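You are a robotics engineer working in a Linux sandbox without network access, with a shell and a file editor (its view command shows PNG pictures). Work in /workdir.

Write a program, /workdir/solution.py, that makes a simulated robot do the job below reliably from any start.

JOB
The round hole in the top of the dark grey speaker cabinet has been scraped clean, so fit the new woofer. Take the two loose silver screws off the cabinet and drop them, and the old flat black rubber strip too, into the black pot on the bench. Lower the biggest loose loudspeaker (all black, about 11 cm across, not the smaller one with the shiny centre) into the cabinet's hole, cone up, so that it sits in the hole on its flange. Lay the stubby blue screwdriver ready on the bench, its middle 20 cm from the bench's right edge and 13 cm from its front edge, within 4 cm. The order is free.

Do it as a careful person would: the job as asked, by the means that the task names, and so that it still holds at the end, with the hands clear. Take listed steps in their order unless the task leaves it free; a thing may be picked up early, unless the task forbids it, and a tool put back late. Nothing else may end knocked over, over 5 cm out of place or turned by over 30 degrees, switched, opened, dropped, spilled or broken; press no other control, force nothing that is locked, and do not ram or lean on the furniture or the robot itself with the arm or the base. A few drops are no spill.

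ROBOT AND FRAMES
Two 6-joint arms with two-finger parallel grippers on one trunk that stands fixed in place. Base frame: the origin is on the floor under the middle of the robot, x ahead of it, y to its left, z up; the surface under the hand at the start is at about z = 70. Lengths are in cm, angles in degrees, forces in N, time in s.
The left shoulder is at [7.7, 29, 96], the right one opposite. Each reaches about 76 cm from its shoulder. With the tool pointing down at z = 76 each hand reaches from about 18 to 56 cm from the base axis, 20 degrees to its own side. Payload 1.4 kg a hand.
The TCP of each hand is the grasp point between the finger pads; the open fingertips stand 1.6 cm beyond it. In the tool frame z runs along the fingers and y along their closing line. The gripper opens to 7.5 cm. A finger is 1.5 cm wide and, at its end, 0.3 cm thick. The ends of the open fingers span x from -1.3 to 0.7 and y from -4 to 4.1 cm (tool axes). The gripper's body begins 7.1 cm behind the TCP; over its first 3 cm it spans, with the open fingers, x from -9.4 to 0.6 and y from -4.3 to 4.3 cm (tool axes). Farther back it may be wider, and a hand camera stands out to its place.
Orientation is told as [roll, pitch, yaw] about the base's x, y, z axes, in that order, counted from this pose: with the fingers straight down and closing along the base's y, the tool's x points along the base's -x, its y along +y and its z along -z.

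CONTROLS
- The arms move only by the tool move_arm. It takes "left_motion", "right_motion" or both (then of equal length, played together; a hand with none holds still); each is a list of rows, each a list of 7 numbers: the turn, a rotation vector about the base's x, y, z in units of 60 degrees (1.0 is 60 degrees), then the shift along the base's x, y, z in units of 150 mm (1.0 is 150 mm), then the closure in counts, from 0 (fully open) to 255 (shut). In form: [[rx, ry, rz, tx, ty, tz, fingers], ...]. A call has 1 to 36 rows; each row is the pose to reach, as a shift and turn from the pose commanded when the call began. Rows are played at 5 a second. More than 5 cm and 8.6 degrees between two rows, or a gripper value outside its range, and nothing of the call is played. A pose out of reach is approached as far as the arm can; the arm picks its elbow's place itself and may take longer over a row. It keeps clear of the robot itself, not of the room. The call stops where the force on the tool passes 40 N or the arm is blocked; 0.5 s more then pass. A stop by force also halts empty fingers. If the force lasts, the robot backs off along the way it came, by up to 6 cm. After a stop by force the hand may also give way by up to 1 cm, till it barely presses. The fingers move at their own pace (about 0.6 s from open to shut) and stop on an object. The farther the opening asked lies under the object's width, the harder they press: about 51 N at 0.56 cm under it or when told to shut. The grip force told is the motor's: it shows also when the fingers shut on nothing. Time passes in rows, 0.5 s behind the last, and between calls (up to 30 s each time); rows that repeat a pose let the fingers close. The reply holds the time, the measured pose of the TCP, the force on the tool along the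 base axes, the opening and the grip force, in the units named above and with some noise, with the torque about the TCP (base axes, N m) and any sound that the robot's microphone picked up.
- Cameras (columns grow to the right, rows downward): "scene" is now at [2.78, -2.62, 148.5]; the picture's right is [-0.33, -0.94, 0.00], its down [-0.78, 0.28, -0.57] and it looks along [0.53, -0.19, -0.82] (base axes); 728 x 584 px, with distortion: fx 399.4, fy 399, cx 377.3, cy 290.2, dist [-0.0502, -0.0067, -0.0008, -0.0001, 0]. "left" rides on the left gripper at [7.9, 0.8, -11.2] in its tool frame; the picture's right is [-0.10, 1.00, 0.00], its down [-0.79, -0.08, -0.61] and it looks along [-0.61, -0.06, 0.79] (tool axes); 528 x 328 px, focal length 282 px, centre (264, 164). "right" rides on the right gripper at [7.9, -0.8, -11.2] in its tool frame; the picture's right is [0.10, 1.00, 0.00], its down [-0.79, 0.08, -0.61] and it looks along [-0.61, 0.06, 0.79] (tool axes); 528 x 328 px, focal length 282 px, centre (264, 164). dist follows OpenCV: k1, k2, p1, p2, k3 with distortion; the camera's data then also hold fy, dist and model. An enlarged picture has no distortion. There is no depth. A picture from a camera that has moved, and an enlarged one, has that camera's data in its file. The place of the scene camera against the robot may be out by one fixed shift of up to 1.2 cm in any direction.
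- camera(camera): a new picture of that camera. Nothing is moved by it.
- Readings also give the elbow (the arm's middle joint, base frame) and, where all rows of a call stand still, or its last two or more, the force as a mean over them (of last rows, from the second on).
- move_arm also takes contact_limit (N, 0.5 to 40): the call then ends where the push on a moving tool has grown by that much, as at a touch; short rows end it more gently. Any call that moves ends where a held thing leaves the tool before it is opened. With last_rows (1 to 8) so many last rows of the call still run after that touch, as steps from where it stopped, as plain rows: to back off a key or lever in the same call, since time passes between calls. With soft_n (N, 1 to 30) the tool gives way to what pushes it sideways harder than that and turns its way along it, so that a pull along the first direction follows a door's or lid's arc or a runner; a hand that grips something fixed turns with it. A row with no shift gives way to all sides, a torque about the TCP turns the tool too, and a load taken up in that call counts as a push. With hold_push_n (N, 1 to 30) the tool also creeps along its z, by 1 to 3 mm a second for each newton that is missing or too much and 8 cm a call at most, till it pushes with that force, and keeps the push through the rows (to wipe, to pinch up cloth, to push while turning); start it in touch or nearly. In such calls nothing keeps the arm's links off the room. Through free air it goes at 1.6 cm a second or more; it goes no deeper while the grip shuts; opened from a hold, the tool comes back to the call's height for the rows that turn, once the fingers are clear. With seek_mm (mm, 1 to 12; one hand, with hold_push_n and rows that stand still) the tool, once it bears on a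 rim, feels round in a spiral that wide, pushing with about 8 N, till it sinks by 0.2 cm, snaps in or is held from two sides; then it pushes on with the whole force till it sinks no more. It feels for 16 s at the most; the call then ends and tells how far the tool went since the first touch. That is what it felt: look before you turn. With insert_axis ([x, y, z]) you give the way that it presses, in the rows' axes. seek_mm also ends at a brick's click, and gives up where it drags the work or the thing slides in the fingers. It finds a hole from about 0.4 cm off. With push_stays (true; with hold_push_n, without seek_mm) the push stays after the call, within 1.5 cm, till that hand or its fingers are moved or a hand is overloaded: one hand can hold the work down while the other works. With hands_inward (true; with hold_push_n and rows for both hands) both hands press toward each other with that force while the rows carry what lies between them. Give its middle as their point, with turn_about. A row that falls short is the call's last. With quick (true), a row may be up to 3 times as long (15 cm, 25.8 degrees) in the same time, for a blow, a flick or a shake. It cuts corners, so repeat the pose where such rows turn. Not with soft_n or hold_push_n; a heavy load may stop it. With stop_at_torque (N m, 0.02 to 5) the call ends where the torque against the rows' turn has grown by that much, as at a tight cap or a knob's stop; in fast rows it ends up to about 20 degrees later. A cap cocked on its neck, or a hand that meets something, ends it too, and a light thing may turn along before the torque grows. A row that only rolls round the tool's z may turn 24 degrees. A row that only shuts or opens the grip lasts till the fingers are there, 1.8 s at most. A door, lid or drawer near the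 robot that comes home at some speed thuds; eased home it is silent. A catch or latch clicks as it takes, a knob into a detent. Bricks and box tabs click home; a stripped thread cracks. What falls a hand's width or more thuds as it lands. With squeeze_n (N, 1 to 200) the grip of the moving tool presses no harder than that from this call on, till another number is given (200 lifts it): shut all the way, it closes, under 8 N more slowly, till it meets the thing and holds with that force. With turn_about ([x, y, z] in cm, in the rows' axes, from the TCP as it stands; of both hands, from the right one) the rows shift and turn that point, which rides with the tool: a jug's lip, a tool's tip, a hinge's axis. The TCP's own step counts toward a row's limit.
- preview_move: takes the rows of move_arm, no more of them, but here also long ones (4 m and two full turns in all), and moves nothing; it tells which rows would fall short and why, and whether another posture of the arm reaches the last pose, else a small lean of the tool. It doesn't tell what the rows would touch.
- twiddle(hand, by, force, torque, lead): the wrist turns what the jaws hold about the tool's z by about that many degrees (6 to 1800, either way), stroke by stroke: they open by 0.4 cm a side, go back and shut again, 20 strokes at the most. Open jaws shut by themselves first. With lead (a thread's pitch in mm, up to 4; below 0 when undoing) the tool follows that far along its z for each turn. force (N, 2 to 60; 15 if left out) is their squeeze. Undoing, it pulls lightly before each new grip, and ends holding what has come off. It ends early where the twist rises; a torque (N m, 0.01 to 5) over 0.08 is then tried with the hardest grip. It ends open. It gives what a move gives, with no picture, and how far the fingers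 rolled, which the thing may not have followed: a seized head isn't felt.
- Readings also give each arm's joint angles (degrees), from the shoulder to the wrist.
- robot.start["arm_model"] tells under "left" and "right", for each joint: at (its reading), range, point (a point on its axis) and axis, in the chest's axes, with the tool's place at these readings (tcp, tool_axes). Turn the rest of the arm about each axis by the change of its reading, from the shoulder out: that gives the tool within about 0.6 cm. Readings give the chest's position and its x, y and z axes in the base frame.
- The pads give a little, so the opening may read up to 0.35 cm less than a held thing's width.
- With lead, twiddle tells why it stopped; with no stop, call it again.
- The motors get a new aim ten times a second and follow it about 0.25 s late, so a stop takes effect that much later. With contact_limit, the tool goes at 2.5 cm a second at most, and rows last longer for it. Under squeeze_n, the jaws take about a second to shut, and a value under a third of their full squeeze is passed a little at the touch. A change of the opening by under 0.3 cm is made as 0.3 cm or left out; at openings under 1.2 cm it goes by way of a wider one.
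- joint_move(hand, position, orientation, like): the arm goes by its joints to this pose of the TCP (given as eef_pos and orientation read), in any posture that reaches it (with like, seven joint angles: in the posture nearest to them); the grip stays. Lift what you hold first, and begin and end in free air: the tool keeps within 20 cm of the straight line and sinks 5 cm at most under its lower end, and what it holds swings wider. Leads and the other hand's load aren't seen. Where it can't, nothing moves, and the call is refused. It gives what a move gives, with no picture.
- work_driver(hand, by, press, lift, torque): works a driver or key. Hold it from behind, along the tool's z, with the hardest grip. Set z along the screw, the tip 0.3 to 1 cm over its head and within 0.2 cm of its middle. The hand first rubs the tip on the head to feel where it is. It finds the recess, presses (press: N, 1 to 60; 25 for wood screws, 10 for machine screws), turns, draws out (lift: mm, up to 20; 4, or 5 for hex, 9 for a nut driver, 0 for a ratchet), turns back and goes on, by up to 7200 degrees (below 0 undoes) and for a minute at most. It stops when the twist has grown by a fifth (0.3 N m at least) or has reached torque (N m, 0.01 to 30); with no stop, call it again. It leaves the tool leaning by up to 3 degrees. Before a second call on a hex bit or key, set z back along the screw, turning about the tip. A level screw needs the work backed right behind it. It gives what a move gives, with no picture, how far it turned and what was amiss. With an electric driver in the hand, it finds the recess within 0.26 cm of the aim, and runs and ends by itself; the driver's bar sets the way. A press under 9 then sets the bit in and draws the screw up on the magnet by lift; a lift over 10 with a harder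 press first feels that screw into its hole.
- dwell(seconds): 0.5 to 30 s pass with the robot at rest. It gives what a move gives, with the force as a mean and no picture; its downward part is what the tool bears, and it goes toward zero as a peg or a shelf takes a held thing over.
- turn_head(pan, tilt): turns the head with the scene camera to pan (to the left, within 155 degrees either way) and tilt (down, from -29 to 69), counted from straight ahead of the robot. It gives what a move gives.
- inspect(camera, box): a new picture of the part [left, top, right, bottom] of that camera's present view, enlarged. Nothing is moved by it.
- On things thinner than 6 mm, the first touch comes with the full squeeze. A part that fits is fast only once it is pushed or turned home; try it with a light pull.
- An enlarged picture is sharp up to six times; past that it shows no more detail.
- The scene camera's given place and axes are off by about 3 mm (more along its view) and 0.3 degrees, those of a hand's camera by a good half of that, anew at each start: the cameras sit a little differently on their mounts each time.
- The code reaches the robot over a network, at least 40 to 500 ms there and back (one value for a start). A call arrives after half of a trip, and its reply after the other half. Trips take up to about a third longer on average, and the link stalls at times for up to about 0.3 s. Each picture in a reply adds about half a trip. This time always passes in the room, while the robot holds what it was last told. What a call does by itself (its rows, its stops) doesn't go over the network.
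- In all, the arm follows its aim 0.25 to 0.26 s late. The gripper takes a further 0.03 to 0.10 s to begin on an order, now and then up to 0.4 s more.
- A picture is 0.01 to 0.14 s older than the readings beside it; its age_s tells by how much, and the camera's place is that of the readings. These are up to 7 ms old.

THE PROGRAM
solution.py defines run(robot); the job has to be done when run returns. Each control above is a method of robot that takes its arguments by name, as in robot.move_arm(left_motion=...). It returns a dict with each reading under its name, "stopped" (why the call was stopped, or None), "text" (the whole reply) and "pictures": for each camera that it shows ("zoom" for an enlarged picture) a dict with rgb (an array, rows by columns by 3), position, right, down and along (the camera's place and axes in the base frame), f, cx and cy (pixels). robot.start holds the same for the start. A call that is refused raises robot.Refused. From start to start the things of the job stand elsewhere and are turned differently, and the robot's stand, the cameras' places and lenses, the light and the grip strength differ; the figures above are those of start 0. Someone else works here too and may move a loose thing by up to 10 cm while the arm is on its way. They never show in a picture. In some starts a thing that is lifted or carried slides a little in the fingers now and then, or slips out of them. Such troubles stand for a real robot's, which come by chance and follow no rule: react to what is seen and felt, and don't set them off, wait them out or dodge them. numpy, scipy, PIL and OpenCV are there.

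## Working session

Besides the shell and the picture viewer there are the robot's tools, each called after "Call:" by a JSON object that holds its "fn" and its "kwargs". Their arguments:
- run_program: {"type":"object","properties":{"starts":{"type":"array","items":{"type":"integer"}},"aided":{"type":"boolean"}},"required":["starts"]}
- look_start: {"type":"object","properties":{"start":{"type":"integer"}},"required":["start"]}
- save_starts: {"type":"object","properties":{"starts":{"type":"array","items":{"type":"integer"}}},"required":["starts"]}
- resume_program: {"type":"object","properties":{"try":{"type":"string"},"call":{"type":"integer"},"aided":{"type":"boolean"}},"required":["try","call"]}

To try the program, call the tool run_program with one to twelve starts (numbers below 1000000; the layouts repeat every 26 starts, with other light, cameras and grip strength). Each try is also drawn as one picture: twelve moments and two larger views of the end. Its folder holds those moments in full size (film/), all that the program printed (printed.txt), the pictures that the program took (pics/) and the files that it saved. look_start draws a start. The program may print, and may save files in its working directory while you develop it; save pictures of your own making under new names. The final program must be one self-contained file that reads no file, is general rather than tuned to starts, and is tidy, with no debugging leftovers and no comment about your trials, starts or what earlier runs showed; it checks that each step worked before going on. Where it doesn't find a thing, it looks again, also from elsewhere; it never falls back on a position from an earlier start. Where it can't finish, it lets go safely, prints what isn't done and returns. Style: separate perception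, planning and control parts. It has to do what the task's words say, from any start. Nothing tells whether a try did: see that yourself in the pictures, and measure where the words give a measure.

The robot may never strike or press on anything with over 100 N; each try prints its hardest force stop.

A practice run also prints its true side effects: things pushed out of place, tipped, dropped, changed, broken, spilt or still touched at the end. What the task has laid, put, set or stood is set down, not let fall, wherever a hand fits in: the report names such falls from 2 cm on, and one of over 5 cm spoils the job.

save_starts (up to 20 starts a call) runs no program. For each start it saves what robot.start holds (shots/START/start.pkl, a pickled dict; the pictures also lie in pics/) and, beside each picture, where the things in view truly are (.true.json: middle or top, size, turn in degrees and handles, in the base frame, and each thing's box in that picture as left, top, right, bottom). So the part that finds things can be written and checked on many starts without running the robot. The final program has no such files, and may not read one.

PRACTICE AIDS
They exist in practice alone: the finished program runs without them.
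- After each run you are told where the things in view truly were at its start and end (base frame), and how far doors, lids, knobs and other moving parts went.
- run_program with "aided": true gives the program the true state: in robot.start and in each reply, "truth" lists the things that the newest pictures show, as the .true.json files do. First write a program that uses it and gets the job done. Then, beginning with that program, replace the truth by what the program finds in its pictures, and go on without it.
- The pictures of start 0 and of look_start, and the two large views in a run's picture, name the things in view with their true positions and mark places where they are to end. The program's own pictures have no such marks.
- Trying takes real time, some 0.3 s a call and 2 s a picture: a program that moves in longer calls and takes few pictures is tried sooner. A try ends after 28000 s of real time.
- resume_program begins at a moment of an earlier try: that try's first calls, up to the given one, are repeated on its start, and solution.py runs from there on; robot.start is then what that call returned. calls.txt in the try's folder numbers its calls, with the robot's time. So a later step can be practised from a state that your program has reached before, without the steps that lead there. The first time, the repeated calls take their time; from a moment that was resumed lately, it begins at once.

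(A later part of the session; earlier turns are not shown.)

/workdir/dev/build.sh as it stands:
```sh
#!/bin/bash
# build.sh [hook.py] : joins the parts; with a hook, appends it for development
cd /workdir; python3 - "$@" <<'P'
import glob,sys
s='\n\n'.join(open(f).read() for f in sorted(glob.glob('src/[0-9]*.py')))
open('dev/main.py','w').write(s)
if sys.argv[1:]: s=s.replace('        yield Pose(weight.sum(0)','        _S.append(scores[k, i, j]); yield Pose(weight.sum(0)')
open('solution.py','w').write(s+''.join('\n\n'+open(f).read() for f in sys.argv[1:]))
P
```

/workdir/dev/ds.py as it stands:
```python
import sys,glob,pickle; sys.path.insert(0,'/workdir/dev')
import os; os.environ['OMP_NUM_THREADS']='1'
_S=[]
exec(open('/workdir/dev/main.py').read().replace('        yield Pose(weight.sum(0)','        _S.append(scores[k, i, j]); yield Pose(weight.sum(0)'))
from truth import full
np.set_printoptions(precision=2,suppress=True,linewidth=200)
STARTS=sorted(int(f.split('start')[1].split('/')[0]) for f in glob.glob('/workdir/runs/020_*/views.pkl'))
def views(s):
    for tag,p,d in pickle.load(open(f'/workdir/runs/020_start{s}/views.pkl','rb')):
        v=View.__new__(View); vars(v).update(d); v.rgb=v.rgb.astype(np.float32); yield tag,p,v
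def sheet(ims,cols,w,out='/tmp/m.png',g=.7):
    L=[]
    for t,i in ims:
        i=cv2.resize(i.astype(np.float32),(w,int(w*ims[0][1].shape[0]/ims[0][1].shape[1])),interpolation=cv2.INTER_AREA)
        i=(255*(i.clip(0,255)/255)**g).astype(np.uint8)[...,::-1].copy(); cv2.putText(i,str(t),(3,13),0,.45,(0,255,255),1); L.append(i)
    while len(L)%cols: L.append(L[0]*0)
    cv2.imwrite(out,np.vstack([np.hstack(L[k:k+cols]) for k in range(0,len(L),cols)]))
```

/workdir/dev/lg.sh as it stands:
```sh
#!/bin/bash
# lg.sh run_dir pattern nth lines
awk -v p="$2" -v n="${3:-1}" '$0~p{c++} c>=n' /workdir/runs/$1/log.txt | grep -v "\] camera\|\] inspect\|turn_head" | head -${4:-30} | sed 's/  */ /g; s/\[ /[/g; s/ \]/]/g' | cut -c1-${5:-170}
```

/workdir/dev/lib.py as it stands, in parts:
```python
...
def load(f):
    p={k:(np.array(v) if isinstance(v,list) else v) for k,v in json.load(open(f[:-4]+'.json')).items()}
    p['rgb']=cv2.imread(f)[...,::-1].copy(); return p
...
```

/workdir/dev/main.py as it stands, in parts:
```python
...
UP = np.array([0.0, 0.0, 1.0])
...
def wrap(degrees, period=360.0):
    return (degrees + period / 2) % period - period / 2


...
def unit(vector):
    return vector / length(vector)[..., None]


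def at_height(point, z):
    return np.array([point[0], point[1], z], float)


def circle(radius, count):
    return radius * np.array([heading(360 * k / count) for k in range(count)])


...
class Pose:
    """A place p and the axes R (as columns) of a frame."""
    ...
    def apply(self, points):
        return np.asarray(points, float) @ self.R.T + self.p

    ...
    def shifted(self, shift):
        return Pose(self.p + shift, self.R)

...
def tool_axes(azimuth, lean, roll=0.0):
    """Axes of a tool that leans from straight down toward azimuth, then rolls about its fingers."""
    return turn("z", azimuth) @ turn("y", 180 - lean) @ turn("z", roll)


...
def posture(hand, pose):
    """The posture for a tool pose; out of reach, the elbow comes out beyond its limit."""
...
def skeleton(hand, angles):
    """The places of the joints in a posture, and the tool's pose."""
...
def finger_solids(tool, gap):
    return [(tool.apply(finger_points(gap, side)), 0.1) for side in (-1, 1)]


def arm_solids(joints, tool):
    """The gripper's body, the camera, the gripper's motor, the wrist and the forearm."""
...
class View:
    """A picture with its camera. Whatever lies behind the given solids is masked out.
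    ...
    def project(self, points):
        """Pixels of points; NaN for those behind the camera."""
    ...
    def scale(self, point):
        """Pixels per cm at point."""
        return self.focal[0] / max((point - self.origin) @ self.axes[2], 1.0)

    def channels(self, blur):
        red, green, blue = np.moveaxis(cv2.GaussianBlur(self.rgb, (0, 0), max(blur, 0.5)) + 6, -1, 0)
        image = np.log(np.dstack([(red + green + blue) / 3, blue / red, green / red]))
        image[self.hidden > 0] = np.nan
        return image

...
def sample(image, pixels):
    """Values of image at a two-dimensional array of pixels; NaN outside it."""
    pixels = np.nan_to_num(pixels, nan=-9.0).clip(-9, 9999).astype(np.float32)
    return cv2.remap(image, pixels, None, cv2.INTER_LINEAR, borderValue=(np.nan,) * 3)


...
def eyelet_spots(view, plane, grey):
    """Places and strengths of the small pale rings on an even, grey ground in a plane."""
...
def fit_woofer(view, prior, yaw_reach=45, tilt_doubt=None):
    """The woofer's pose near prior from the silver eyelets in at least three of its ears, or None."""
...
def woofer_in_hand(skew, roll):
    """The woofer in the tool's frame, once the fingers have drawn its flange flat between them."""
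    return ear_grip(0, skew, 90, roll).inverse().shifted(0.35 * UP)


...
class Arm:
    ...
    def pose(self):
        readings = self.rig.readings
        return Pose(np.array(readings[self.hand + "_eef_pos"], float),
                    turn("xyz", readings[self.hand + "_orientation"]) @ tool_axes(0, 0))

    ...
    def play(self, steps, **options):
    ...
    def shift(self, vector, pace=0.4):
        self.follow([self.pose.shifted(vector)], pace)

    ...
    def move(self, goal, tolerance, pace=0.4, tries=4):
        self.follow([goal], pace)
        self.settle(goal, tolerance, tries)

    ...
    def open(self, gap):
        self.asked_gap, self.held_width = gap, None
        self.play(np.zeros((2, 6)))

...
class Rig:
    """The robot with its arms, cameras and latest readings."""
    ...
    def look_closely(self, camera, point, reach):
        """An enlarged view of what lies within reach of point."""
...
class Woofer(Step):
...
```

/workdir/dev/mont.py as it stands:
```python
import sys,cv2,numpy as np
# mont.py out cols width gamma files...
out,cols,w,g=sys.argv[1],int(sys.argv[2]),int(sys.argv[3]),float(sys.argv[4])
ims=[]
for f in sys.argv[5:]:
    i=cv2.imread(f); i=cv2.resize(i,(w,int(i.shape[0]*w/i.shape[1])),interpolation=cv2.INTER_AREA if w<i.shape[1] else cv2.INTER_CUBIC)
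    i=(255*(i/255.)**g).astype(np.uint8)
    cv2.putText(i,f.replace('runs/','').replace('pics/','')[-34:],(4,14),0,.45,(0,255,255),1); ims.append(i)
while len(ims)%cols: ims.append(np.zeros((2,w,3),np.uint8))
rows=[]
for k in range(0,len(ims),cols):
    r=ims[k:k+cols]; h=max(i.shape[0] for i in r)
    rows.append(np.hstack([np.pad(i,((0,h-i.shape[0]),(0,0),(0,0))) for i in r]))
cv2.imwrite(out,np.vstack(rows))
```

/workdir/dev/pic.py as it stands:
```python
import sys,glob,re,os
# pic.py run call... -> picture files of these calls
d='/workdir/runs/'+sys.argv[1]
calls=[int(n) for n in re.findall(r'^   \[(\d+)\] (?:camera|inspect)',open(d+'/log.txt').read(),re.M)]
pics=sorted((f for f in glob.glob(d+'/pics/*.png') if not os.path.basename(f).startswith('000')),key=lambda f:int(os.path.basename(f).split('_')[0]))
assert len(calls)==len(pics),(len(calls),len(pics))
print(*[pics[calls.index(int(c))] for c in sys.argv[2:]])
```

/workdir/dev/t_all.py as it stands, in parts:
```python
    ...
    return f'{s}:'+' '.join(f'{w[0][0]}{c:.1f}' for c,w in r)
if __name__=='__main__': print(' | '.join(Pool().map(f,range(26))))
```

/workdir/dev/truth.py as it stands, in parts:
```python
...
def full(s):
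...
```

View /tmp/m.png

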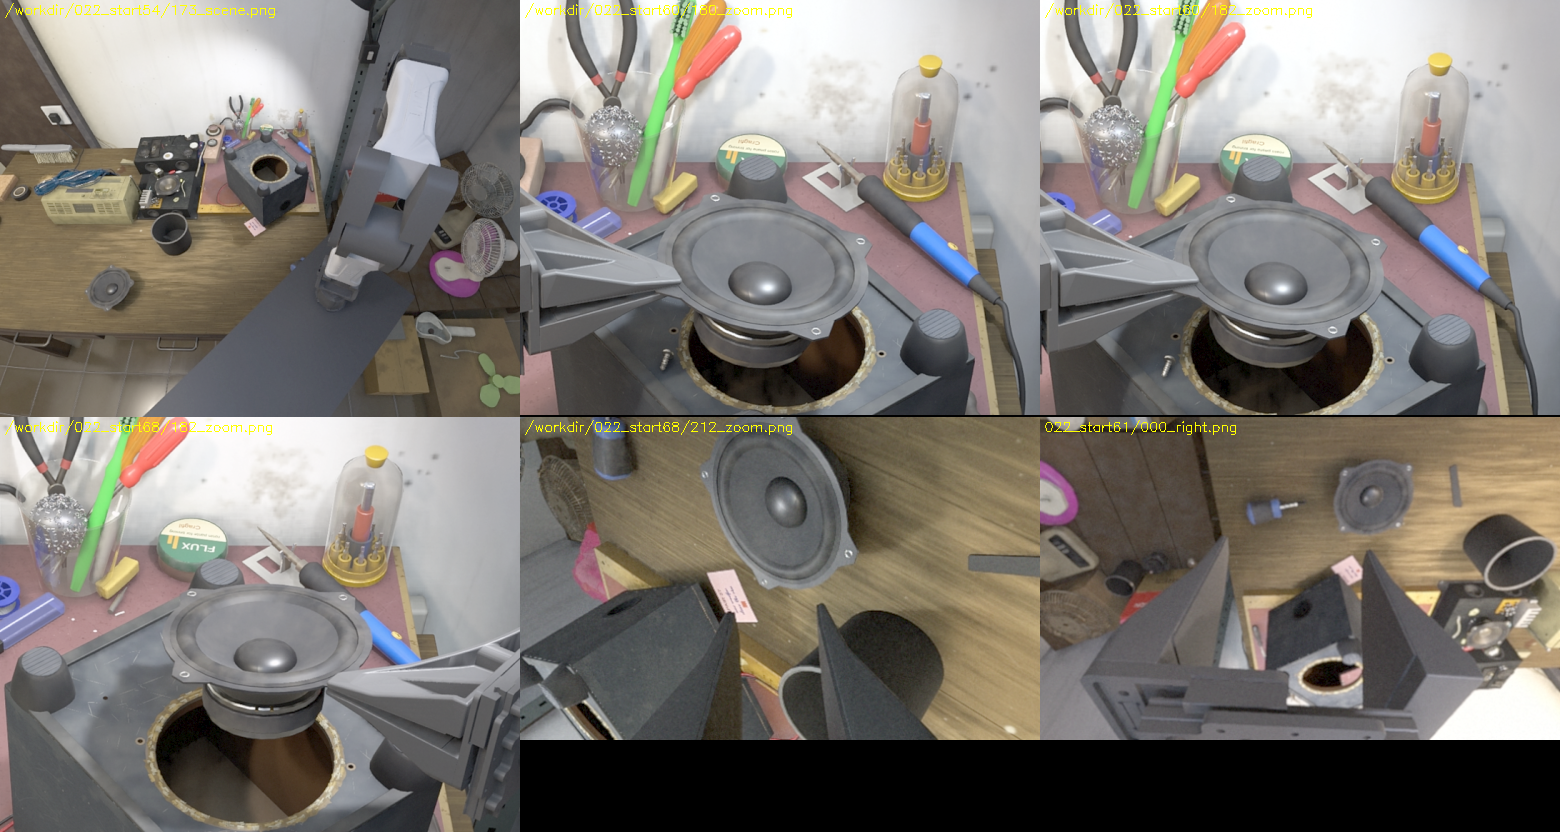

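```bash
cd /workdir; bash dev/lg.sh 022_start60 Woofer.put 1 40 140 | grep -v "find_\|fit_ring\|confirm\|-> None" | head -14; echo; bash dev/lg.sh 022_start54 Woofer.take 2 50 140 | grep -v "find_\|fit_ring\|confirm\|-> None" | head -22;  echo; bash dev/lg.sh 022_start61 Woofer.take 1 250 140 | grep -v "find_\|fit_ring\|confirm\|-> None\|2r .0\|##\|scene" | head -36
```

```text
## Worker.Woofer.put
 plan seat it from this grasp (2.32 <[63.47 2.63 87.71] y-150 t94.0>)
 [142] l 36r [30.79 -0.41 12.15] -> [63.53 2.75 96.49] az-61/84 F [-8.7, 2.0, -4.3] gap 0.2 
 [143] l 5r [-0.05 -0.12 0.08] -> [63.69 2.55 97.03] az-60/85 F [0.2, 0.1, -2.1] gap 0.2 
 TRUE new four-inch woofer [67.0, -2.4, 92.8] -14.0 9
 fit_woofer (scene <[67.25 -3.12 96.61] y120 t4.6>) -> <[65.52 -1.98 94.72] y120 t8.9>
 [145] l 8r [1.58 -1.05 -2.83] -> [64.98 1.6 93.6] az-60/85 F [-9.7, 2.4, -3.2] gap 0.2 
 [146] l 4r [0.15 -0.06 1.34] -> [65.18 1.51 93.87] az-60/85 F [-6.2, 1.6, -5.1] gap 0.2 
 TRUE new four-inch woofer [68.5, -3.4, 89.5] -14.0 9
 fit_woofer (scene <[68.87 -4.08 93.42] y121 t4.9>) -> <[65.29 -2.25 93.04] y113 t8.1>
 [148] l 10r [1.63 -0.82 -4.47] -> [66.71 0.72 90.81] az-61/87 F [-18.4, 4.8, 0.3] gap 0.2 
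 TRUE new four-inch woofer [70.1, -4.3, 86.7] -15.0 7
 fit_woofer (scene <[69.62 -5.27 90.52] y112 t3.5>) -> <[68.54 -3.8 88.59] y120 t7.4>
 !! Worker.Woofer.put it does not go down into the hole

## Worker.Woofer.take
 plan reach it (6.42 (right <[-6.17 -0.51 0.12] y-70 t110.0> 20 -90 [0. 0. 1.]))
 [113] r 2r [0. 0. 0.] -> [15.3 -51.68 104.67] az-68/23 F [0.2, -1.7, 0.2] gap 2.61 
 [114] r 36r [23.67 53.56 -16.33] -> [38.97 1.86 88.52] az-19/40 F [0.9, 3.4, 0.3] gap 2.61 
 fit_woofer (right <[50.76 -0.24 74.8] y-40 t0.0> 12) -> <[50.1 0.79 74.31] y-41 t3.7>
 [116] r 17r [4.06 2.88 -12.79] -> [42.74 5.17 75.96] az-20/70 F [-1.0, -3.6, 1.8] gap 2.61 
 [117] r 3r [0.16 -0.04 0.36] -> [42.89 5. 75.79] az-19/70 F [0.4, 9.1, -4.5] gap 2.61 
 [118] r 9r [2.43 -1.44 -1.95] -> [45.41 3.57 74.61] az-20/71 F [-1.5, 0.1, 0.4] gap 2.61 
 [119] r 3r [0.13 0.37 0.55] -> [45.43 3.67 74.53] az-20/70 F [-1.4, -3.5, 0.4] gap 2.61 
 [120] r 3r [0.04 0.26 0.33] -> [45.48 3.79 74.53] az-20/70 F [-0.2, 0.7, -0.8] gap 2.61 
 [121] r 3r [0. 0. 0.] -> [45.91 3.73 76.06] az-21/73 F [2.4, 0.9, 0.7] gap 0.23 
 [122] r 21r [0. 0. 13.] -> [45.14 3.66 83.62] az-19/64 F [2.1, 4.5, -8.3] gap 0.2 
## Worker.Woofer.put
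 plan seat it from this grasp (3.37 <[42.44 -41.68 89.] y-170 t100.0>)
 [123] r 36r [-3.02 -45.61 17.18] -> [43.28 -41.2 101.49] az-80/78 F [6.9, 6.0, -5.1] gap 0.17 
 [124] r 8r [-0.8 -0.47 -4.19] -> [42.8 -41.82 97.54] az-78/81 F [2.5, 2.9, -5.5] gap 0.17 
 TRUE new four-inch woofer [43.1, -47.3, 94.8] 129.0 10
 !! Worker.Woofer.put it can't be seen in the fingers
 [126] r 10r [-0.19 -0.03 7.71] -> [42.71 -41.92 104.77] az-78/81 F [1.0, 1.2, -6.7] gap 0.17 
## Worker.Woofer.put
 plan seat it from this grasp (2.96 <[42.44 -41.68 89.] y-170 t100.0>)
 [127] r 6r [-0.16 0.42 -4.09] -> [41.25 -41.52 101.77] az-84/80 F [-8.7, -5.6, -4.9] gap 0.17 

 plan reach it (8.61 (left <[-0.49 6.12 0.23] y-160 t120.0> 20 -90 [0. 0. 1.]))
 [113] l 29r [21.99 -44.72 -14.7] -> [37.26 7.47 90.36] az-111/29 F [-2.9, 1.9, 0.5] gap 2.85 
 TRUE low black pot [45.8, 20.7, 74.3] 179.0 0
 fit_woofer (left <[36.22 -1.79 74.8] y-41 t0.0> 12) -> <[36.35 -4.14 75.96] y-38 t4.2>
 [115] l 15r [4. -3.49 -13.21] -> [41.19 3.63 77.2] az-111/60 F [-1.1, -1.5, 0.5] gap 2.85 
 [116] l 9r [-1.06 -2.43 -1.37] -> [40.5 1.31 75.71] az-110/60 F [1.6, 1.0, 0.4] gap 2.85 
 [117] l 3r [0. 0. 0.] -> [40.24 0.88 76.52] az-111/63 F [3.5, -0.4, 1.5] gap 1.25 
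 !! Worker.Woofer.take the fingers shut to 1.25 cm
 [119] l 10r [1.71 3.44 5.28] -> [41.49 4.48 80.22] az-111/61 F [-1.5, -0.8, -2.1] gap 2.24 
 [120] l 23r [7.49 24.81 33.81] -> [49.61 29.28 114.33] az-40/61 F [2.7, 1.4, 0.7] gap 2.24 
 [121] l 23r [-34.15 22.81 -10.26] -> [15.49 52.46 104.54] az71/23 F [1.5, 2.3, 2.0] gap 2.24 
 TRUE new four-inch woofer [37.1, -3.4, 72.4] -174.0 0
 plan reach it (8.36 (left <[-0.49 6.12 0.23] y-160 t120.0> 20 -90 [0. 0. 1.]))
 [128] l 29r [21.75 -45.46 -14.51] -> [37.04 7.04 90.13] az-109/29 F [-7.1, 2.7, -0.8] gap 2.85 
 fit_woofer (left <[37.84 -3.24 77.01] y-39 t0.0> 12) -> <[36.73 -4.83 73.6] y-29 t8.1>
 [130] l 16r [4.24 -4.83 -14.58] -> [40.94 1.42 78.09] az-110/64 F [-2.9, 1.0, 7.3] gap 2.81 
 [131] l 4r [0.18 0.57 -1.69] -> [41.04 1.46 77.93] az-110/64 F [-0.6, 0.9, 9.4] gap 2.77 
 [132] l 4r [0.11 0.54 -1.58] -> [43.09 2.42 75.47] az-105/59 F [1.9, -0.2, 4.3] gap 2.81 
 [133] l 5r [-1.32 -0.13 0.14] -> [41.77 2.79 73.75] az-108/57 F [0.1, 1.5, 4.1] gap 2.81 
 [134] l 4r [-0.43 -0.38 1.33] -> [40.77 2.74 74.] az-110/57 F [-1.4, 1.6, 2.0] gap 2.85 
 [135] l 9r [-0.78 -2.99 0.03] -> [39.8 0.03 74.05] az-110/60 F [1.9, 3.2, 2.6] gap 2.81 
 [136] l 3r [0.53 -0.23 0.15] -> [39.99 -0.18 74.07] az-110/60 F [-2.2, 2.2, 1.9] gap 2.85 
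 [137] l 3r [0.36 0.07 0.02] -> [40.24 -0.31 73.99] az-109/60 F [-1.2, 2.4, 1.5] gap 2.81 
 [138] l 3r [0. 0. 0.] -> [40.43 -0.36 73.86] az-109/60 F [2.5, 1.5, 1.5] gap 0.0 
 !! Worker.Woofer.take the fingers shut to 0.0 cm
 [140] l 10r [1.18 3.27 5.14] -> [40.53 2.76 77.97] az-110/60 F [-0.3, -0.5, -2.8] gap 0.99 
 [141] l 36r [-25.75 49.1 25.76] -> [15.52 51.97 104.54] az67/22 F [1.4, 1.2, 1.0] gap 0.99 
 TRUE new four-inch woofer [35.1, -9.6, 72.4] -155.0 0
 plan reach it (6.09 (left <[-0.3 6.28 0.18] y180 t115.0> 0 -90 [0. 0. 1.]))
 [147] l 32r [20.06 -49.98 -15.41] -> [35.38 2.18 89.35] az-111/35 F [-4.5, 2.5, -0.1] gap 2.81 
 fit_woofer (left <[34.28 -8.19 74.8] y-20 t0.0> 12) -> <[34.25 -10.37 76.14] y-17 t4.3>
 [149] l 14r [1.62 -3.24 -12.59] -> [37.15 -1.6 76.91] az-111/65 F [1.6, -0.7, 1.1] gap 2.81 
 [150] l 3r [0.31 0.19 0.54] -> [37.18 -1.23 76.77] az-110/65 F [-1.0, -0.8, -1.0] gap 2.81 
 [151] l 9r [-1.35 -2.47 -1.97] -> [36.33 -3.75 75.81] az-110/66 F [-0.2, 0.8, 2.2] gap 2.81 
 [152] l 3r [0. 0. 0.] -> [36.13 -3.95 76.36] az-110/67 F [-0.4, -0.2, 2.2] gap 1.14 
 !! Worker.Woofer.take the fingers shut to 1.14 cm
```

```bash
cd /workdir; cat > dev/x1.py <<'P'
def run(robot):
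    np.set_printoptions(precision=2,suppress=True)
    rig=Rig(robot); arm=rig.arms['left']; arm.asked_gap=2.8
    W=np.array([36.2,-3,74.8])
    rig.look_closely('left',W,6)
    print(arm.pose.p,[ (t['centre'],t['yaw']) for t in rig.readings['truth'] if 'four' in t['name']])
    arm.shift(np.array([-0.7,-2.3,-1.5]),0.2)
    rig.look_closely('left',arm.pose.p,4)
    print(arm.pose.p,[ (t['centre'],t['yaw']) for t in rig.readings['truth'] if 'four' in t['name']])
    for i in range(4):
        arm.asked_gap=0; arm.play(np.zeros((3,6)))
        rig.look_closely('left',arm.pose.p,4)
        print(arm.gap,arm.pose.p,[ (t['centre'],t['yaw'],t['tilt']) for t in rig.readings['truth'] if 'four' in t['name']])
        if i==0: rig.look_closely('scene',arm.pose.p,7)
        if arm.gap<0.4: break
        arm.open(arm.gap+0.6)
        arm.move(arm.pose.shifted(-0.5*unit(at_height(arm.pose.R[:,2],0))),0.2)
P
bash dev/build.sh dev/x1.py
```

```text
(no output)
```

Call:
{"fn": "resume_program", "kwargs": {"try": "022_start61", "call": 115, "aided": true}}

```text
start 61: the program ran to its end; ended at 217 s after 20 calls; force stops 0; side effects: new woofer is still touched; picture: runs/024_start61/film.png
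truly, at the start (base frame, cm): black rubber strip middle [37.2, 11.3, 70.1], turned -154.0 degrees; black pot top [46.6, 21.3, 70.4], turned -173.0 degrees; new four-inch woofer middle [37.1, -3.2, 72.4], turned -176.0 degrees; round woofer hole top [63.8, -8.7, 82.3], turned -54.0 degrees; stubby screwdriver middle [39.7, -17.4, 71.6], turned 99.0 degrees; repair bench top top [56.5, 34.8, 70.0], turned -90.0 degrees; low black pot middle [46.6, 21.3, 74.3], turned -173.0 degrees; terminal tag middle [61.4, 21.8, 75.1], turned -40.0 degrees; pink repair ticket middle [54.0, -3.8, 70.1], its own corners [[55.1, -0.2, 70.0], [50.3, -3.8, 70.0], [52.9, -7.4, 70.0], [57.7, -3.9, 70.0]], 100% lying open; amplifier board middle [60.6, 29.7, 76.6], turned -90.0 degrees; right bench drawer middle [37.5, 18.0, 59.7], slid to 0.0 (shut 0.0, open 28.0); three-inch woofer middle [64.9, 24.4, 76.7], turned -78.0 degrees; subwoofer cabinet middle [65.7, -7.3, 80.8], turned -54.0 degrees; radio volume knob middle [59.1, 41.0, 80.6], turned to 0.0 degrees (shut 0.0, open 270.0)
truly, at the end (base frame, cm): black rubber strip middle [48.2, 19.7, 73.8], turned 165.0 degrees; new four-inch woofer middle [36.7, -4.0, 73.4], turned -176.0 degrees; round woofer hole top [63.8, -8.7, 82.3], turned -54.0 degrees; stubby screwdriver middle [39.7, -17.4, 71.6], turned 99.0 degrees; pink repair ticket middle [54.0, -3.8, 70.1], its own corners [[55.1, -0.2, 70.0], [50.3, -3.8, 70.0], [52.9, -7.4, 70.0], [57.7, -3.9, 70.0]], 100% lying open; low black pot middle [45.8, 20.7, 74.3], turned 179.0 degrees; right bench drawer middle [37.5, 18.0, 59.7], slid to 0.0 (shut 0.0, open 28.0); subwoofer cabinet middle [65.7, -7.3, 80.8], turned -54.0 degrees; iron socket switch middle [22.2, -10.0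, 61.1], turned to -12.0 degrees (shut -12.0, open 12.0); black speaker wire middle [65.9, 5.8, 72.4]; red speaker wire middle [65.9, 5.4, 72.3]; three-inch woofer middle [64.9, 24.4, 76.7], turned -78.0 degrees; square speaker box middle [65.5, 25.3, 72.6], turned -90.0 degrees; black flat screwdriver middle [73.3, -22.6, 72.9], turned -83.0 degrees; small transformer middle [71.8, 29.2, 76.3], turned -132.0 degrees; white cable middle [81.1, 16.8, 73.8]
truly, parts that move: right bench drawer slides from 0 (shut) to 280 (open) mm: 0 at the start, 0 to 0 on the way, 0 at the end; radio volume knob turns from 0 (shut) to 270 (open) degrees: 0 at the start, 0 to 0 on the way, 0 at the end; radio tuning knob turns from 0 (shut) to 270 (open) degrees: 0 at the start, 0 to 0 on the way, 0 at the end; radio tone knob turns from 0 (shut) to 270 (open) degrees: 0 at the start, 0 to 0 on the way, 0 at the end; radio mode slider slides from 0 (shut) to 12 (open) mm: 0 at the start, 0 to 0 on the way, 0 at the end; iron socket switch turns from -12 (shut) to 12 (open) degrees: -12 at the start, -12 to -12 on the way, -12 at the end
[41.2   3.65 77.17] [([37.1, -3.2, 72.4], -176.0)]
[40.7   1.49 75.54] [([37.1, -3.2, 72.4], -176.0)]
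0.95 [40.61  0.71 77.15] [([37.0, -3.7, 72.9], -175.0, 10)]
0.57 [40.71  0.81 77.8 ] [([36.8, -4.0, 73.1], -176.0, 13)]
0.19 [40.67  0.81 78.88] [([36.7, -4.0, 73.4], -176.0, 21)]
```

```bash
cd /workdir; python3 dev/mont.py /tmp/m.png 3 520 0.5 $(ls runs/024_start61/pics/*zoom.png | tail -7)
```

```text
(no output)
```

View /tmp/m.png

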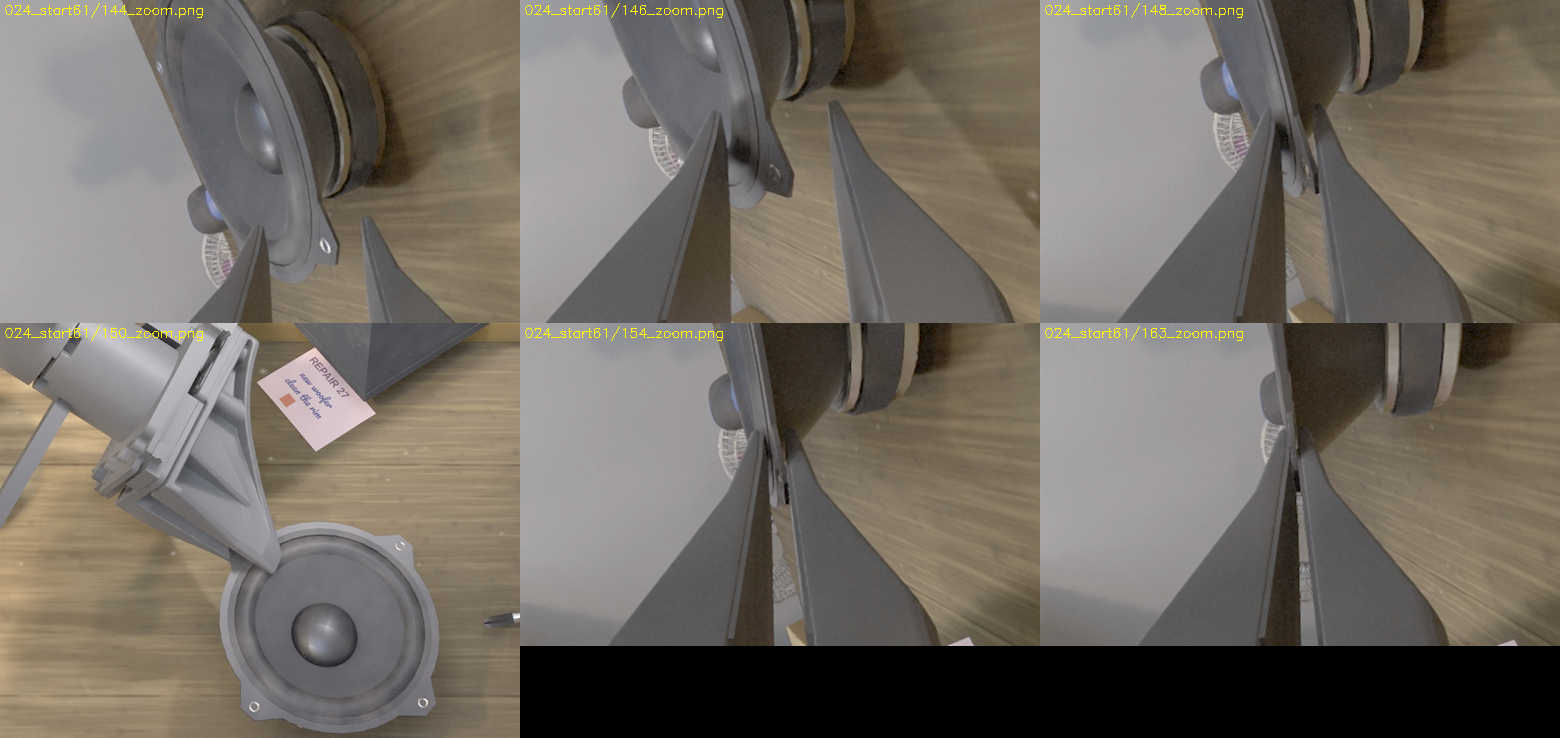

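```bash
cd /workdir; bash dev/lg.sh 022_start69 Woofer.take 1 250 140 | grep -v "find_\|fit_ring\|confirm\|-> None\|2r .0\|##\|scene" | head -32; grep -n "can't be seen" -B12 runs/022_start54/log.txt | grep inspect | head -4; python3 -c "
import sys; sys.path.insert(0,'dev')
from truth import full
for s in (69,68): F=full(s); print({k:F[k] for k in ('woofer','pot','driver','strip','hole')})"
```

```text
 plan reach it (8.01 (left <[-0.6 6.09 0.06] y-150 t105.0> 30 -90 [0. 0. 1.]))
 [131] l 24r [16.06 -31.03 -17.22] -> [31.42 21.07 87.67] az-99/45 F [-0.8, 0.3, 0.8] gap 2.64 
 fit_woofer (left <[31.82 8.1 74.8] y-38 t0.0> 12) -> <[31.86 8.15 75.31] y-37 t4.0>
 [133] l 14r [4.74 -4.91 -11.5] -> [36.05 16.12 76.23] az-99/75 F [-2.0, -0.7, 2.5] gap 2.64 
 [134] l 9r [-0.11 -2.92 -0.36] -> [35.95 13.2 75.18] az-98/75 F [3.2, 4.5, -2.3] gap 2.66 
 [135] l 3r [-0.22 0.21 0.03] -> [35.55 13.22 75.21] az-98/75 F [4.9, 2.8, -4.8] gap 2.64 
 [136] l 3r [0. 0. 0.] -> [35.61 13.08 75.95] az-98/77 F [1.7, 0.8, -2.3] gap 0.51 
 [137] l 21r [0.04 -0. 13.16] -> [35.54 13.88 86.07] az-99/71 F [-2.3, -1.7, -6.8] gap 0.18 
 !! Worker.Woofer.take it slipped out of the fingers
 [139] l 9r [0.59 3.81 4.25] -> [36.08 16.7 92.69] az-98/76 F [0.7, -0.1, -3.5] gap 1.18 
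 [140] l 29r [-21.07 35.22 11.39] -> [15.46 52.22 104.32] az68/22 F [1.0, 1.6, 1.2] gap 1.18 
 TRUE black rubber strip [46.6, 10.9, 70.5] -30.0 0
 TRUE new four-inch woofer [35.3, 13.9, 72.4] -72.0 0
 TRUE old screw [48.5, 12.9, 70.6] -162.0 80
 TRUE old screw [48.6, 11.7, 70.6] 157.0 80
 plan reach it (5.97 (left <[-0.51 6.17 0.12] y-160 t110.0> 20 -90 [0. 0. 1.]))
 [148] l 23r [18.31 -27.17 -16.3] -> [33.6 25.33 88.3] az-98/40 F [-5.1, -1.5, 1.1] gap 2.78 
 TRUE low black pot [46.4, 11.3, 74.3] 86.0 0
 fit_woofer (left <[34.73 13.52 74.8] y-27 t0.0> 12) -> <[34.72 13.67 75.5] y-25 t3.7>
 [150] l 14r [4.19 -2.98 -11.71] -> [37.81 22.03 76.75] az-97/70 F [-2.4, -2.0, 2.5] gap 2.78 
 [151] l 9r [-0.1 -2.82 -0.51] -> [37.48 19.49 75.4] az-97/70 F [2.6, 2.5, -3.1] gap 2.78 
 [152] l 3r [0. 0. 0.] -> [37.44 19.03 76.69] az-96/73 F [2.0, 2.6, 0.9] gap 0.5 
 [153] l 21r [0.13 0.02 13.18] -> [37.63 19.95 86.37] az-98/67 F [-0.5, 0.3, -6.4] gap 0.19 
 !! Worker.Woofer.take it slipped out of the fingers
 [155] l 10r [0.54 4.06 4.45] -> [38.3 22.35 90.4] az-96/71 F [3.5, 2.3, -1.7] gap 1.18 
 [156] l 28r [-23.25 29.67 13.38] -> [15.05 52.12 103.84] az67/22 F [0.9, 2.3, 1.8] gap 1.18 
 TRUE black rubber strip [48.6, 10.4, 70.5] -30.0 0
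 TRUE new four-inch woofer [34.7, 15.6, 72.4] -76.0 0
 plan reach it (7.50 (left <[-0.5 6.14 0.18] y-160 t115.0> 20 -90 [0. 0. 1.]))
 [163] l 24r [19.2 -26.4 -14.63] -> [34.09 26.03 89.36] az-102/35 F [1.5, 1.1, 1.1] gap 2.78 
 TRUE low black pot [48.8, 10.6, 74.3] 86.0 0
 fit_woofer (left <[34.13 15.28 74.8] y-31 t0.0> 12) -> <[34.05 15.1 75.17] y-29 t3.2>
294-   [125] inspect scene
310-   [130] inspect scene
326-   [135] inspect scene
387-   [164] inspect scene
{'woofer': (array([32.4,  8.4, 72.4]), -173.0), 'pot': (array([45.9, 11.5, 74.3]), 87.0), 'driver': (array([ 46. , -12.2,  71.6]), 76.0), 'strip': (array([38.3, 22.8, 70.1]), -24.0), 'hole': array([68.8, -3.7, 86.9])}
{'woofer': (array([35. , -7.1, 72.4]), -165.0), 'pot': (array([44.4, 13.8, 74.3]), -77.0), 'driver': (array([ 36.3, -18.2,  71.6]), -178.0), 'strip': (array([31.3, 19.2, 70.1]), -64.0), 'hole': array([58.8, -8.7, 86.9])}
```

```bash
cd /workdir; bash dev/lg.sh 022_start61 IntoPot.put 3 16 140; grep -h "TRUE low black" runs/02[12]_*/log.txt | wc -l; grep -c "TRUE low black" runs/02[12]_*/log.txt | grep -v ":0"; python3 dev/mont.py /tmp/m.png 3 520 0.6 $(python3 dev/pic.py 022_start54 125 130 164)
```

```text
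## Worker.IntoPot.put
 plan reach the pot (1.35 az-10/30)
 [92] l 15r [6.52 13.86 9.79] -> [42.69 23.21 87.1] az-12/30 F [5.9, -2.2, -0.5] gap 1.03 
 TRUE black rubber strip [45.0, 22.8, 85.8] 167.0 9
 fit_ring (left <[46.16 22.86 78.5] y-0 t0.0> 5.10) -> <[46.43 20.56 78.42] y-0 t5.2>
 [94] l 9r [2.94 -2.74 -4.88] -> [45.31 20.69 82.51] az-11/29 F [-4.3, 1.7, 0.9] gap 1.03 
 TRUE black rubber strip [47.7, 20.4, 81.3] 167.0 9
 fit_ring (left <[46.43 20.56 78.42] y-0 t5.2> 5.10) -> <[46.3 20.75 78.23] y-0 t5.2>
 [96] l 8r [-0.17 0.42 -5.23] -> [47.3 20.34 78.96] az-11/34 F [0.4, 0.2, 4.4] gap 1.03 
 [97] l 4r [-1.23 0.48 -0.94] -> [47.33 20.49 78.8] az-10/35 F [0.0, -0.2, 5.2] gap 1.03 
 [98] l 4r [-1.28 0.24 -0.83] -> [47.32 20.42 78.64] az-11/34 F [1.2, -0.8, 6.5] gap 1.03 
 [99] l 2r [0. 0. 0.] -> [44.28 21.13 76.19] az-10/27 F [1.2, -0.9, 2.7] gap 2.55 
 [100] l 12r [0.52 -0.12 10.07] -> [43.15 21.49 84.84] az-9/25 F [-2.1, -0.1, -1.3] gap 2.55 
## Worker.Strip.done
 [101] l 25r [-28.23 30.27 19.28] -> [15.38 51.89 104.44] az68/22 F [0.8, 0.0, -2.5] gap 2.55 
 TRUE black rubber strip [48.2, 19.7, 73.8] 165.0 58
7
runs/021_start53/log.txt:1
runs/022_start59/log.txt:1
runs/022_start61/log.txt:1
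runs/022_start68/log.txt:1
runs/022_start69/log.txt:3
```

View /tmp/m.png

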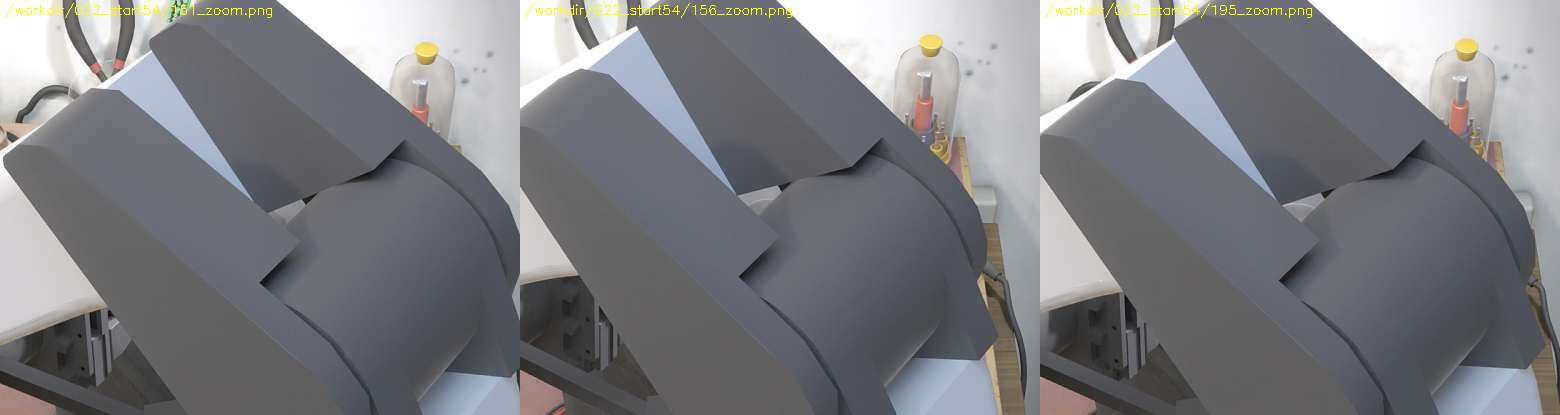

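```bash
cd /workdir; grep -l "slipped\|left the tool\|leaves" runs/*/printed.txt runs/*/log.txt 2>/dev/null | tr '\n' ' '; grep -B12 -A9 "slipped" runs/022_start62/log.txt | grep -v "find_\|fit_ring\|confirm" | sed 's/  */ /g' | cut -c1-220; grep -h -A3 "Screws.take" runs/022_start62/log.txt | head -0; grep -h -B2 "IntoPot.put" runs/022_*/log.txt | grep " 3r" | grep -o "gap.*" | sort | uniq -c | tr '\n' ' '
```

```text
runs/014_start40/printed.txt runs/022_start62/printed.txt runs/022_start69/printed.txt runs/022_start62/log.txt runs/022_start69/log.txt  [145] r 3r [-0.02 0.14 0.27] -> [ 48.21 -22.87 76.12] az-138/0 F [1.9, 0.2, -1.9] gap 6.4 
 [146] r 3r [0.15 0.18 0.39] -> [ 48.23 -22.78 76.38] az-131/0 F [0.3, -0.3, -1.0] gap 6.4 
 [147] r 3r [ 0.12 -0.01 0.19] -> [ 48.31 -22.68 76.52] az106/0 F [2.5, 1.1, -1.6] gap 6.4 
 [148] r 10r [-0.51 -0.26 -4.37] -> [ 48.38 -22.73 73.44] az34/0 F [-0.7, 0.7, 2.5] gap 6.4 
 [149] r 14r [0. 0. 0.] -> [ 48.27 -22.73 71.83] az106/0 F [-4.1, -0.5, 5.9] gap 6.4 hold_push_n insert_axis
 [150] r 3r [0.34 0.1 1.39] -> [ 48.27 -22.68 71.89] az16/0 F [3.7, 2.0, -0.2] gap 6.4 
 [151] r 3r [0. 0. 0.] -> [ 47.76 -22.88 71.83] az-159/1 F [1.0, 0.7, -0.4] gap 3.7 
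 [152] r 10r [-0. 0. 7.] -> [ 47.8 -22.96 77.93] az-158/1 F [0.4, 0.4, -3.4] gap 3.7 
## Worker.Screwdriver.put
 plan lay it in its place (1.35 <[38.81 -7.09 71.95] y106 t0.0>)
 [153] r 12r [-8.45 13.31 0.52] -> [39.83 -9.68 78.84] az-164/0 F [3.6, 2.8, -1.5] gap 3.7 
 [154] r 7r [-0.64 -0.32 -4.98] -> [39.72 -9.54 77.11] az34/1 F [0.1, -0.8, 1.3] gap 0.0 stopped in row 4 (right hand): the held thing left the tool; the commanded pose is now the measured one
 !! Worker.Screwdriver.put it slipped out of the fingers
## Worker.Step.let_go
 [155] r 2r [0. 0. 0.] -> [39.76 -9.57 77.13] az42/1 F [-0.2, -0.4, 0.2] gap 1.0 
 [156] r 10r [0.05 0.02 7.2 ] -> [39.58 -9.75 83.52] az-146/0 F [0.5, 1.0, -2.6] gap 1.0 
## Worker.Screwdriver.done
 [157] r 22r [ -3.07 -31.35 12.26] -> [ 36.95 -40.72 96.22] az-20/11 F [2.1, -0.4, -0.3] gap 1.0 
 [158] r 22r [-21.89 -10.92 7.97] -> [ 14.81 -51.98 104.57] az-71/21 F [2.8, -2.6, 2.0] gap 1.0 
 [159] camera scene
 TRUE stubby screwdriver [41.0, -21.3, 70.9] -91.0 166
      5 gap 0.53        4 gap 0.54        5 gap 0.55        1 gap 1.03        1 gap 1.08        1 gap 1.09        1 gap 1.13        2 gap 1.14        1 gap 1.16  
```

```bash
cd /workdir; grep -B7 -A3 "slipped" runs/014_start40/printed.txt | sed 's/  */ /g' | cut -c1-200 | head -30; grep -h -B2 "Screwdriver.put" runs/02*/log.txt | grep " 3r" | grep -o "gap.*" | tr '\n' ' '; grep -l "held thing left" runs/*/*.txt
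```

```text
 File "solution.py", line 911, in follow
 self.lead([pose_at(row) for row in first + (last - first) * eased])
 ~~~~~~~~~^^^^^^^^^^^^^^^^^^^^^^^^^^^^^^^^^^^^^^^^^^^^^^^^^^^^^^^^^^
 File "solution.py", line 921, in lead
 self.play([start.step_to(aim) for aim in aims])
 ~~~~~~~~~^^^^^^^^^^^^^^^^^^^^^^^^^^^^^^^^^^^^^^
 File "solution.py", line 894, in play
 raise Failed("it slipped out of the fingers")
<run_path>.Failed: it slipped out of the fingers
gap 3.48  gap 3.46  gap 3.71  gap 3.42  gap 3.44  gap 3.5  gap 3.4  gap 3.43  gap 3.47  gap 3.38  gap 3.38  gap 3.38  gap 3.7  gap 3.46  gap 3.38  gap 3.47  gap 3.38  gap 3.5  runs/022_start62/log.txt
```

```bash
cd /workdir; cat dev/lib.py dev/ds.py | head -50; cat > dev/held.py <<'P'
import sys,glob,re,os; sys.path.insert(0,'/workdir/dev')
from main import *
from lib import load
np.set_printoptions(precision=1,suppress=True)
def vec(s): return np.array(s.replace(',',' ').split(),float)
def picmap(d):
    calls=[int(n) for n in re.findall(r'^   \[(\d+)\] (?:camera|inspect)',open(d+'/log.txt').read(),re.M)]
    pics=sorted((f for f in glob.glob(d+'/pics/*.png') if not os.path.basename(f).startswith('000')),key=lambda f:int(os.path.basename(f).split('_')[0]))
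    return dict(zip(calls,pics))
def cases(pat):
  for d in sorted(glob.glob(pat)):
    P=picmap(d); mode=None; cur=None; out=[]; T=None
    for l in open(d+'/log.txt'):
        if l.startswith('##'): mode=l.split()[1]
        if mode=='Worker.Woofer.take' and 'plan reach it' in l: skew,roll=map(int,re.search(r'> (-?\d+) (-?\d+) ',l).groups())
        m=re.search(r'\] ([lr]) \d+r.*-> \[(.*?)\] az(-?\d+)/(\d+)',l)
        if m: last=m.groups()
        m=re.search(r'\[(\d+)\] inspect scene',l)
        if m and mode=='Worker.Woofer.put':
            out.append(dict(f=P[int(m[1])],hand={'l':'left','r':'right'}[last[0]],tool=Pose(vec(last[1]),tool_axes(int(last[2]),int(last[3]),roll)),skew=skew,roll=roll,true=T))
        m=re.search(r'TRUE new four-inch woofer \[(.*?)\] (\S+) (\S+)',l)
        if m:
            T=(vec(m[1]),float(m[2]),float(m[3]))
            if out and mode=='Worker.Woofer.put': out[-1]['true']=T
    yield from out
def view(c):
    j,_=skeleton(c['hand'],posture(c['hand'],c['tool']))
    return View('scene',load(c['f']),finger_solids(c['tool'],.2)+arm_solids(j,c['tool'])+[(np.array([j[0]-5*UP,j[1]]),6.)],(.3,.7))
if __name__=='__main__':
  for c in cases('/workdir/runs/02[12]_*'):
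    if '54' in c['f'].split('/')[3]: continue
    v=view(c); felt=c['tool']@woofer_in_hand(c['skew'],c['roll']); s=fit_woofer(v,felt,15,4)
    cone=sample(v.channels(.1*v.scale(felt.p)),v.project(felt.apply([circle(r,36) for r in (2,3,4)]))).reshape(-1,3)
    sp,st=eyelet_spots(v,felt,np.nanmedian(cone,0))
    print(c['f'][14:25],c['f'][-12:-9],c['hand'][0],c['skew'],'true-felt',c['true'][0]+2.4*UP-felt.p,round(wrap(c['true'][1]+45-felt.yaw,90)),c['true'][2],round(felt.tilt),'| seen',s and (s.p-c['true'][0]-2.4*UP,round(wrap(s.yaw-felt.yaw)),round(s.tilt)),len(st),(np.sort(st)[::-1][:5]*100).astype(int))
P
bash dev/build.sh; python3 dev/held.py | sed 's/array//g; s/  */ /g'
```

```text
import numpy as np, cv2, pickle, json
from scipy.spatial.transform import Rotation as Rot
R0=np.diag([-1.,1,-1])
def rv(v): return Rot.from_rotvec(v).as_matrix()
def rz(d): return rv([0,0,np.radians(d)])
def ry(d): return rv([0,np.radians(d),0])
def rx(d): return rv([np.radians(d),0,0])
def unit(v): v=np.asarray(v,float); return v/np.linalg.norm(v)
def rpy2R(o): return Rot.from_euler('xyz',o,degrees=True).as_matrix()@R0
def R2rpy(R): return Rot.from_matrix(R@R0.T).as_euler('xyz',degrees=True)
def tool(az,lean,roll=0):
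    "fingers lean from straight down toward azimuth az; roll about the tool's z"
    return rz(az)@ry(-lean)@R0@rz(roll)
class Kin:
    def __init__(s,m,chest=(0,0,96.)):
        s.at=np.array(m['at']); s.rng=np.array(m['range']); s.pt=np.array(m['point'])+chest; s.ax=np.array(m['axis'])
        s.tcp=np.array(m['tcp'])+chest; s.R=np.array(m['tool_axes']).T
    def fk(s,q,full=False):
        R=np.eye(3); t=np.zeros(3); P=[];A=[]
        for i in range(7):
            P.append(R@s.pt[i]+t); A.append(R@s.ax[i])
            Q=rv(s.ax[i]*np.radians(q[i]-s.at[i])); t=t+R@(s.pt[i]-Q@s.pt[i]); R=R@Q
        if full: return R@s.tcp+t,R@s.R,np.array(P),np.array(A)
        return R@s.tcp+t,R@s.R
    def ik(s,p,R,q=None,n=60):
        q=np.array(s.at if q is None else q,float)
        for _ in range(n):
            x,Q,P,A=s.fk(q,True)
            e=np.r_[p-x,20*Rot.from_matrix(R@Q.T).as_rotvec()]
            if np.linalg.norm(e)<1e-2: break
            J=np.vstack([np.cross(A,x-P).T,20*A.T])
            d=np.degrees(np.linalg.solve(J.T@J+.5*np.eye(7),J.T@e))
            q=np.clip(q+d*min(1,20/abs(d).max()),s.rng[:,0],s.rng[:,1])
        return q,np.linalg.norm(e)
def proj(p,X):
    d=np.asarray(X,float)-p['position']; z=d@p['along']
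    x,y=(d@p['right'])/z,(d@p['down'])/z
    if 'dist' in p:
        k1,k2,p1,p2,k3=p['dist']; r=x*x+y*y; k=1+k1*r+k2*r*r+k3*r**3
        x,y=x*k+2*p1*x*y+p2*(r+2*x*x),y*k+p1*(r+2*y*y)+2*p2*x*y
    return np.stack([p['cx']+p['f']*x,p['cy']+p.get('fy',p['f'])*y],-1)
def ray(p,uv):
    uv=np.asarray(uv,float); K=np.array([[p['f'],0,p['cx']],[0,p.get('fy',p['f']),p['cy']],[0,0,1]])
    n=cv2.undistortPoints(uv.reshape(-1,1,2),K,np.array(p.get('dist',np.zeros(5)),float)).reshape(uv.shape)
    return n[...,:1]*p['right']+n[...,1:]*p['down']+p['along']
def onz(p,uv,z):
    d=ray(p,uv); return p['position']+d*((z-p['position'][2])/d[...,2:])
def load(f):
    p={k:(np.array(v) if isinstance(v,list) else v) for k,v in json.load(open(f[:-4]+'.json')).items()}
    p['rgb']=cv2.imread(f)[...,::-1].copy(); return pTraceback (most recent call last):
  File "/workdir/dev/held.py", line 30, in <module>
    for c in cases('/workdir/runs/02[12]_*'):
             ~~~~~^^^^^^^^^^^^^^^^^^^^^^^^^^
  File "/workdir/dev/held.py", line 20, in cases
    out.append(dict(f=P[int(m[1])],hand={'l':'left','r':'right'}[last[0]],tool=Pose(vec(last[1]),tool_axes(int(last[2]),int(last[3]),roll)),skew=skew,roll=roll,true=T))
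                                                                                                                                     ^^^^
UnboundLocalError: cannot access local variable 'roll' where it is not associated with a value
```

```bash
cd /workdir; grep -h -A1 "Woofer.take$" runs/021_start53/log.txt; sed -i "s/and 'plan reach it' in l/and '   plan ' in l/" dev/held.py; python3 dev/held.py | sed 's/array//g; s/  */ /g'
```

```text
## Worker.Woofer.take
   [125] l 2r [0. 0. 0.] -> [ 15.37  52.1  104.43] az68/23 F [0.5, 1.0, -1.4] gap 2.64 Traceback (most recent call last):
  File "/workdir/dev/held.py", line 30, in <module>
    for c in cases('/workdir/runs/02[12]_*'):
             ~~~~~^^^^^^^^^^^^^^^^^^^^^^^^^^
  File "/workdir/dev/held.py", line 20, in cases
    out.append(dict(f=P[int(m[1])],hand={'l':'left','r':'right'}[last[0]],tool=Pose(vec(last[1]),tool_axes(int(last[2]),int(last[3]),roll)),skew=skew,roll=roll,true=T))
                                                                                                                                     ^^^^
UnboundLocalError: cannot access local variable 'roll' where it is not associated with a value
```

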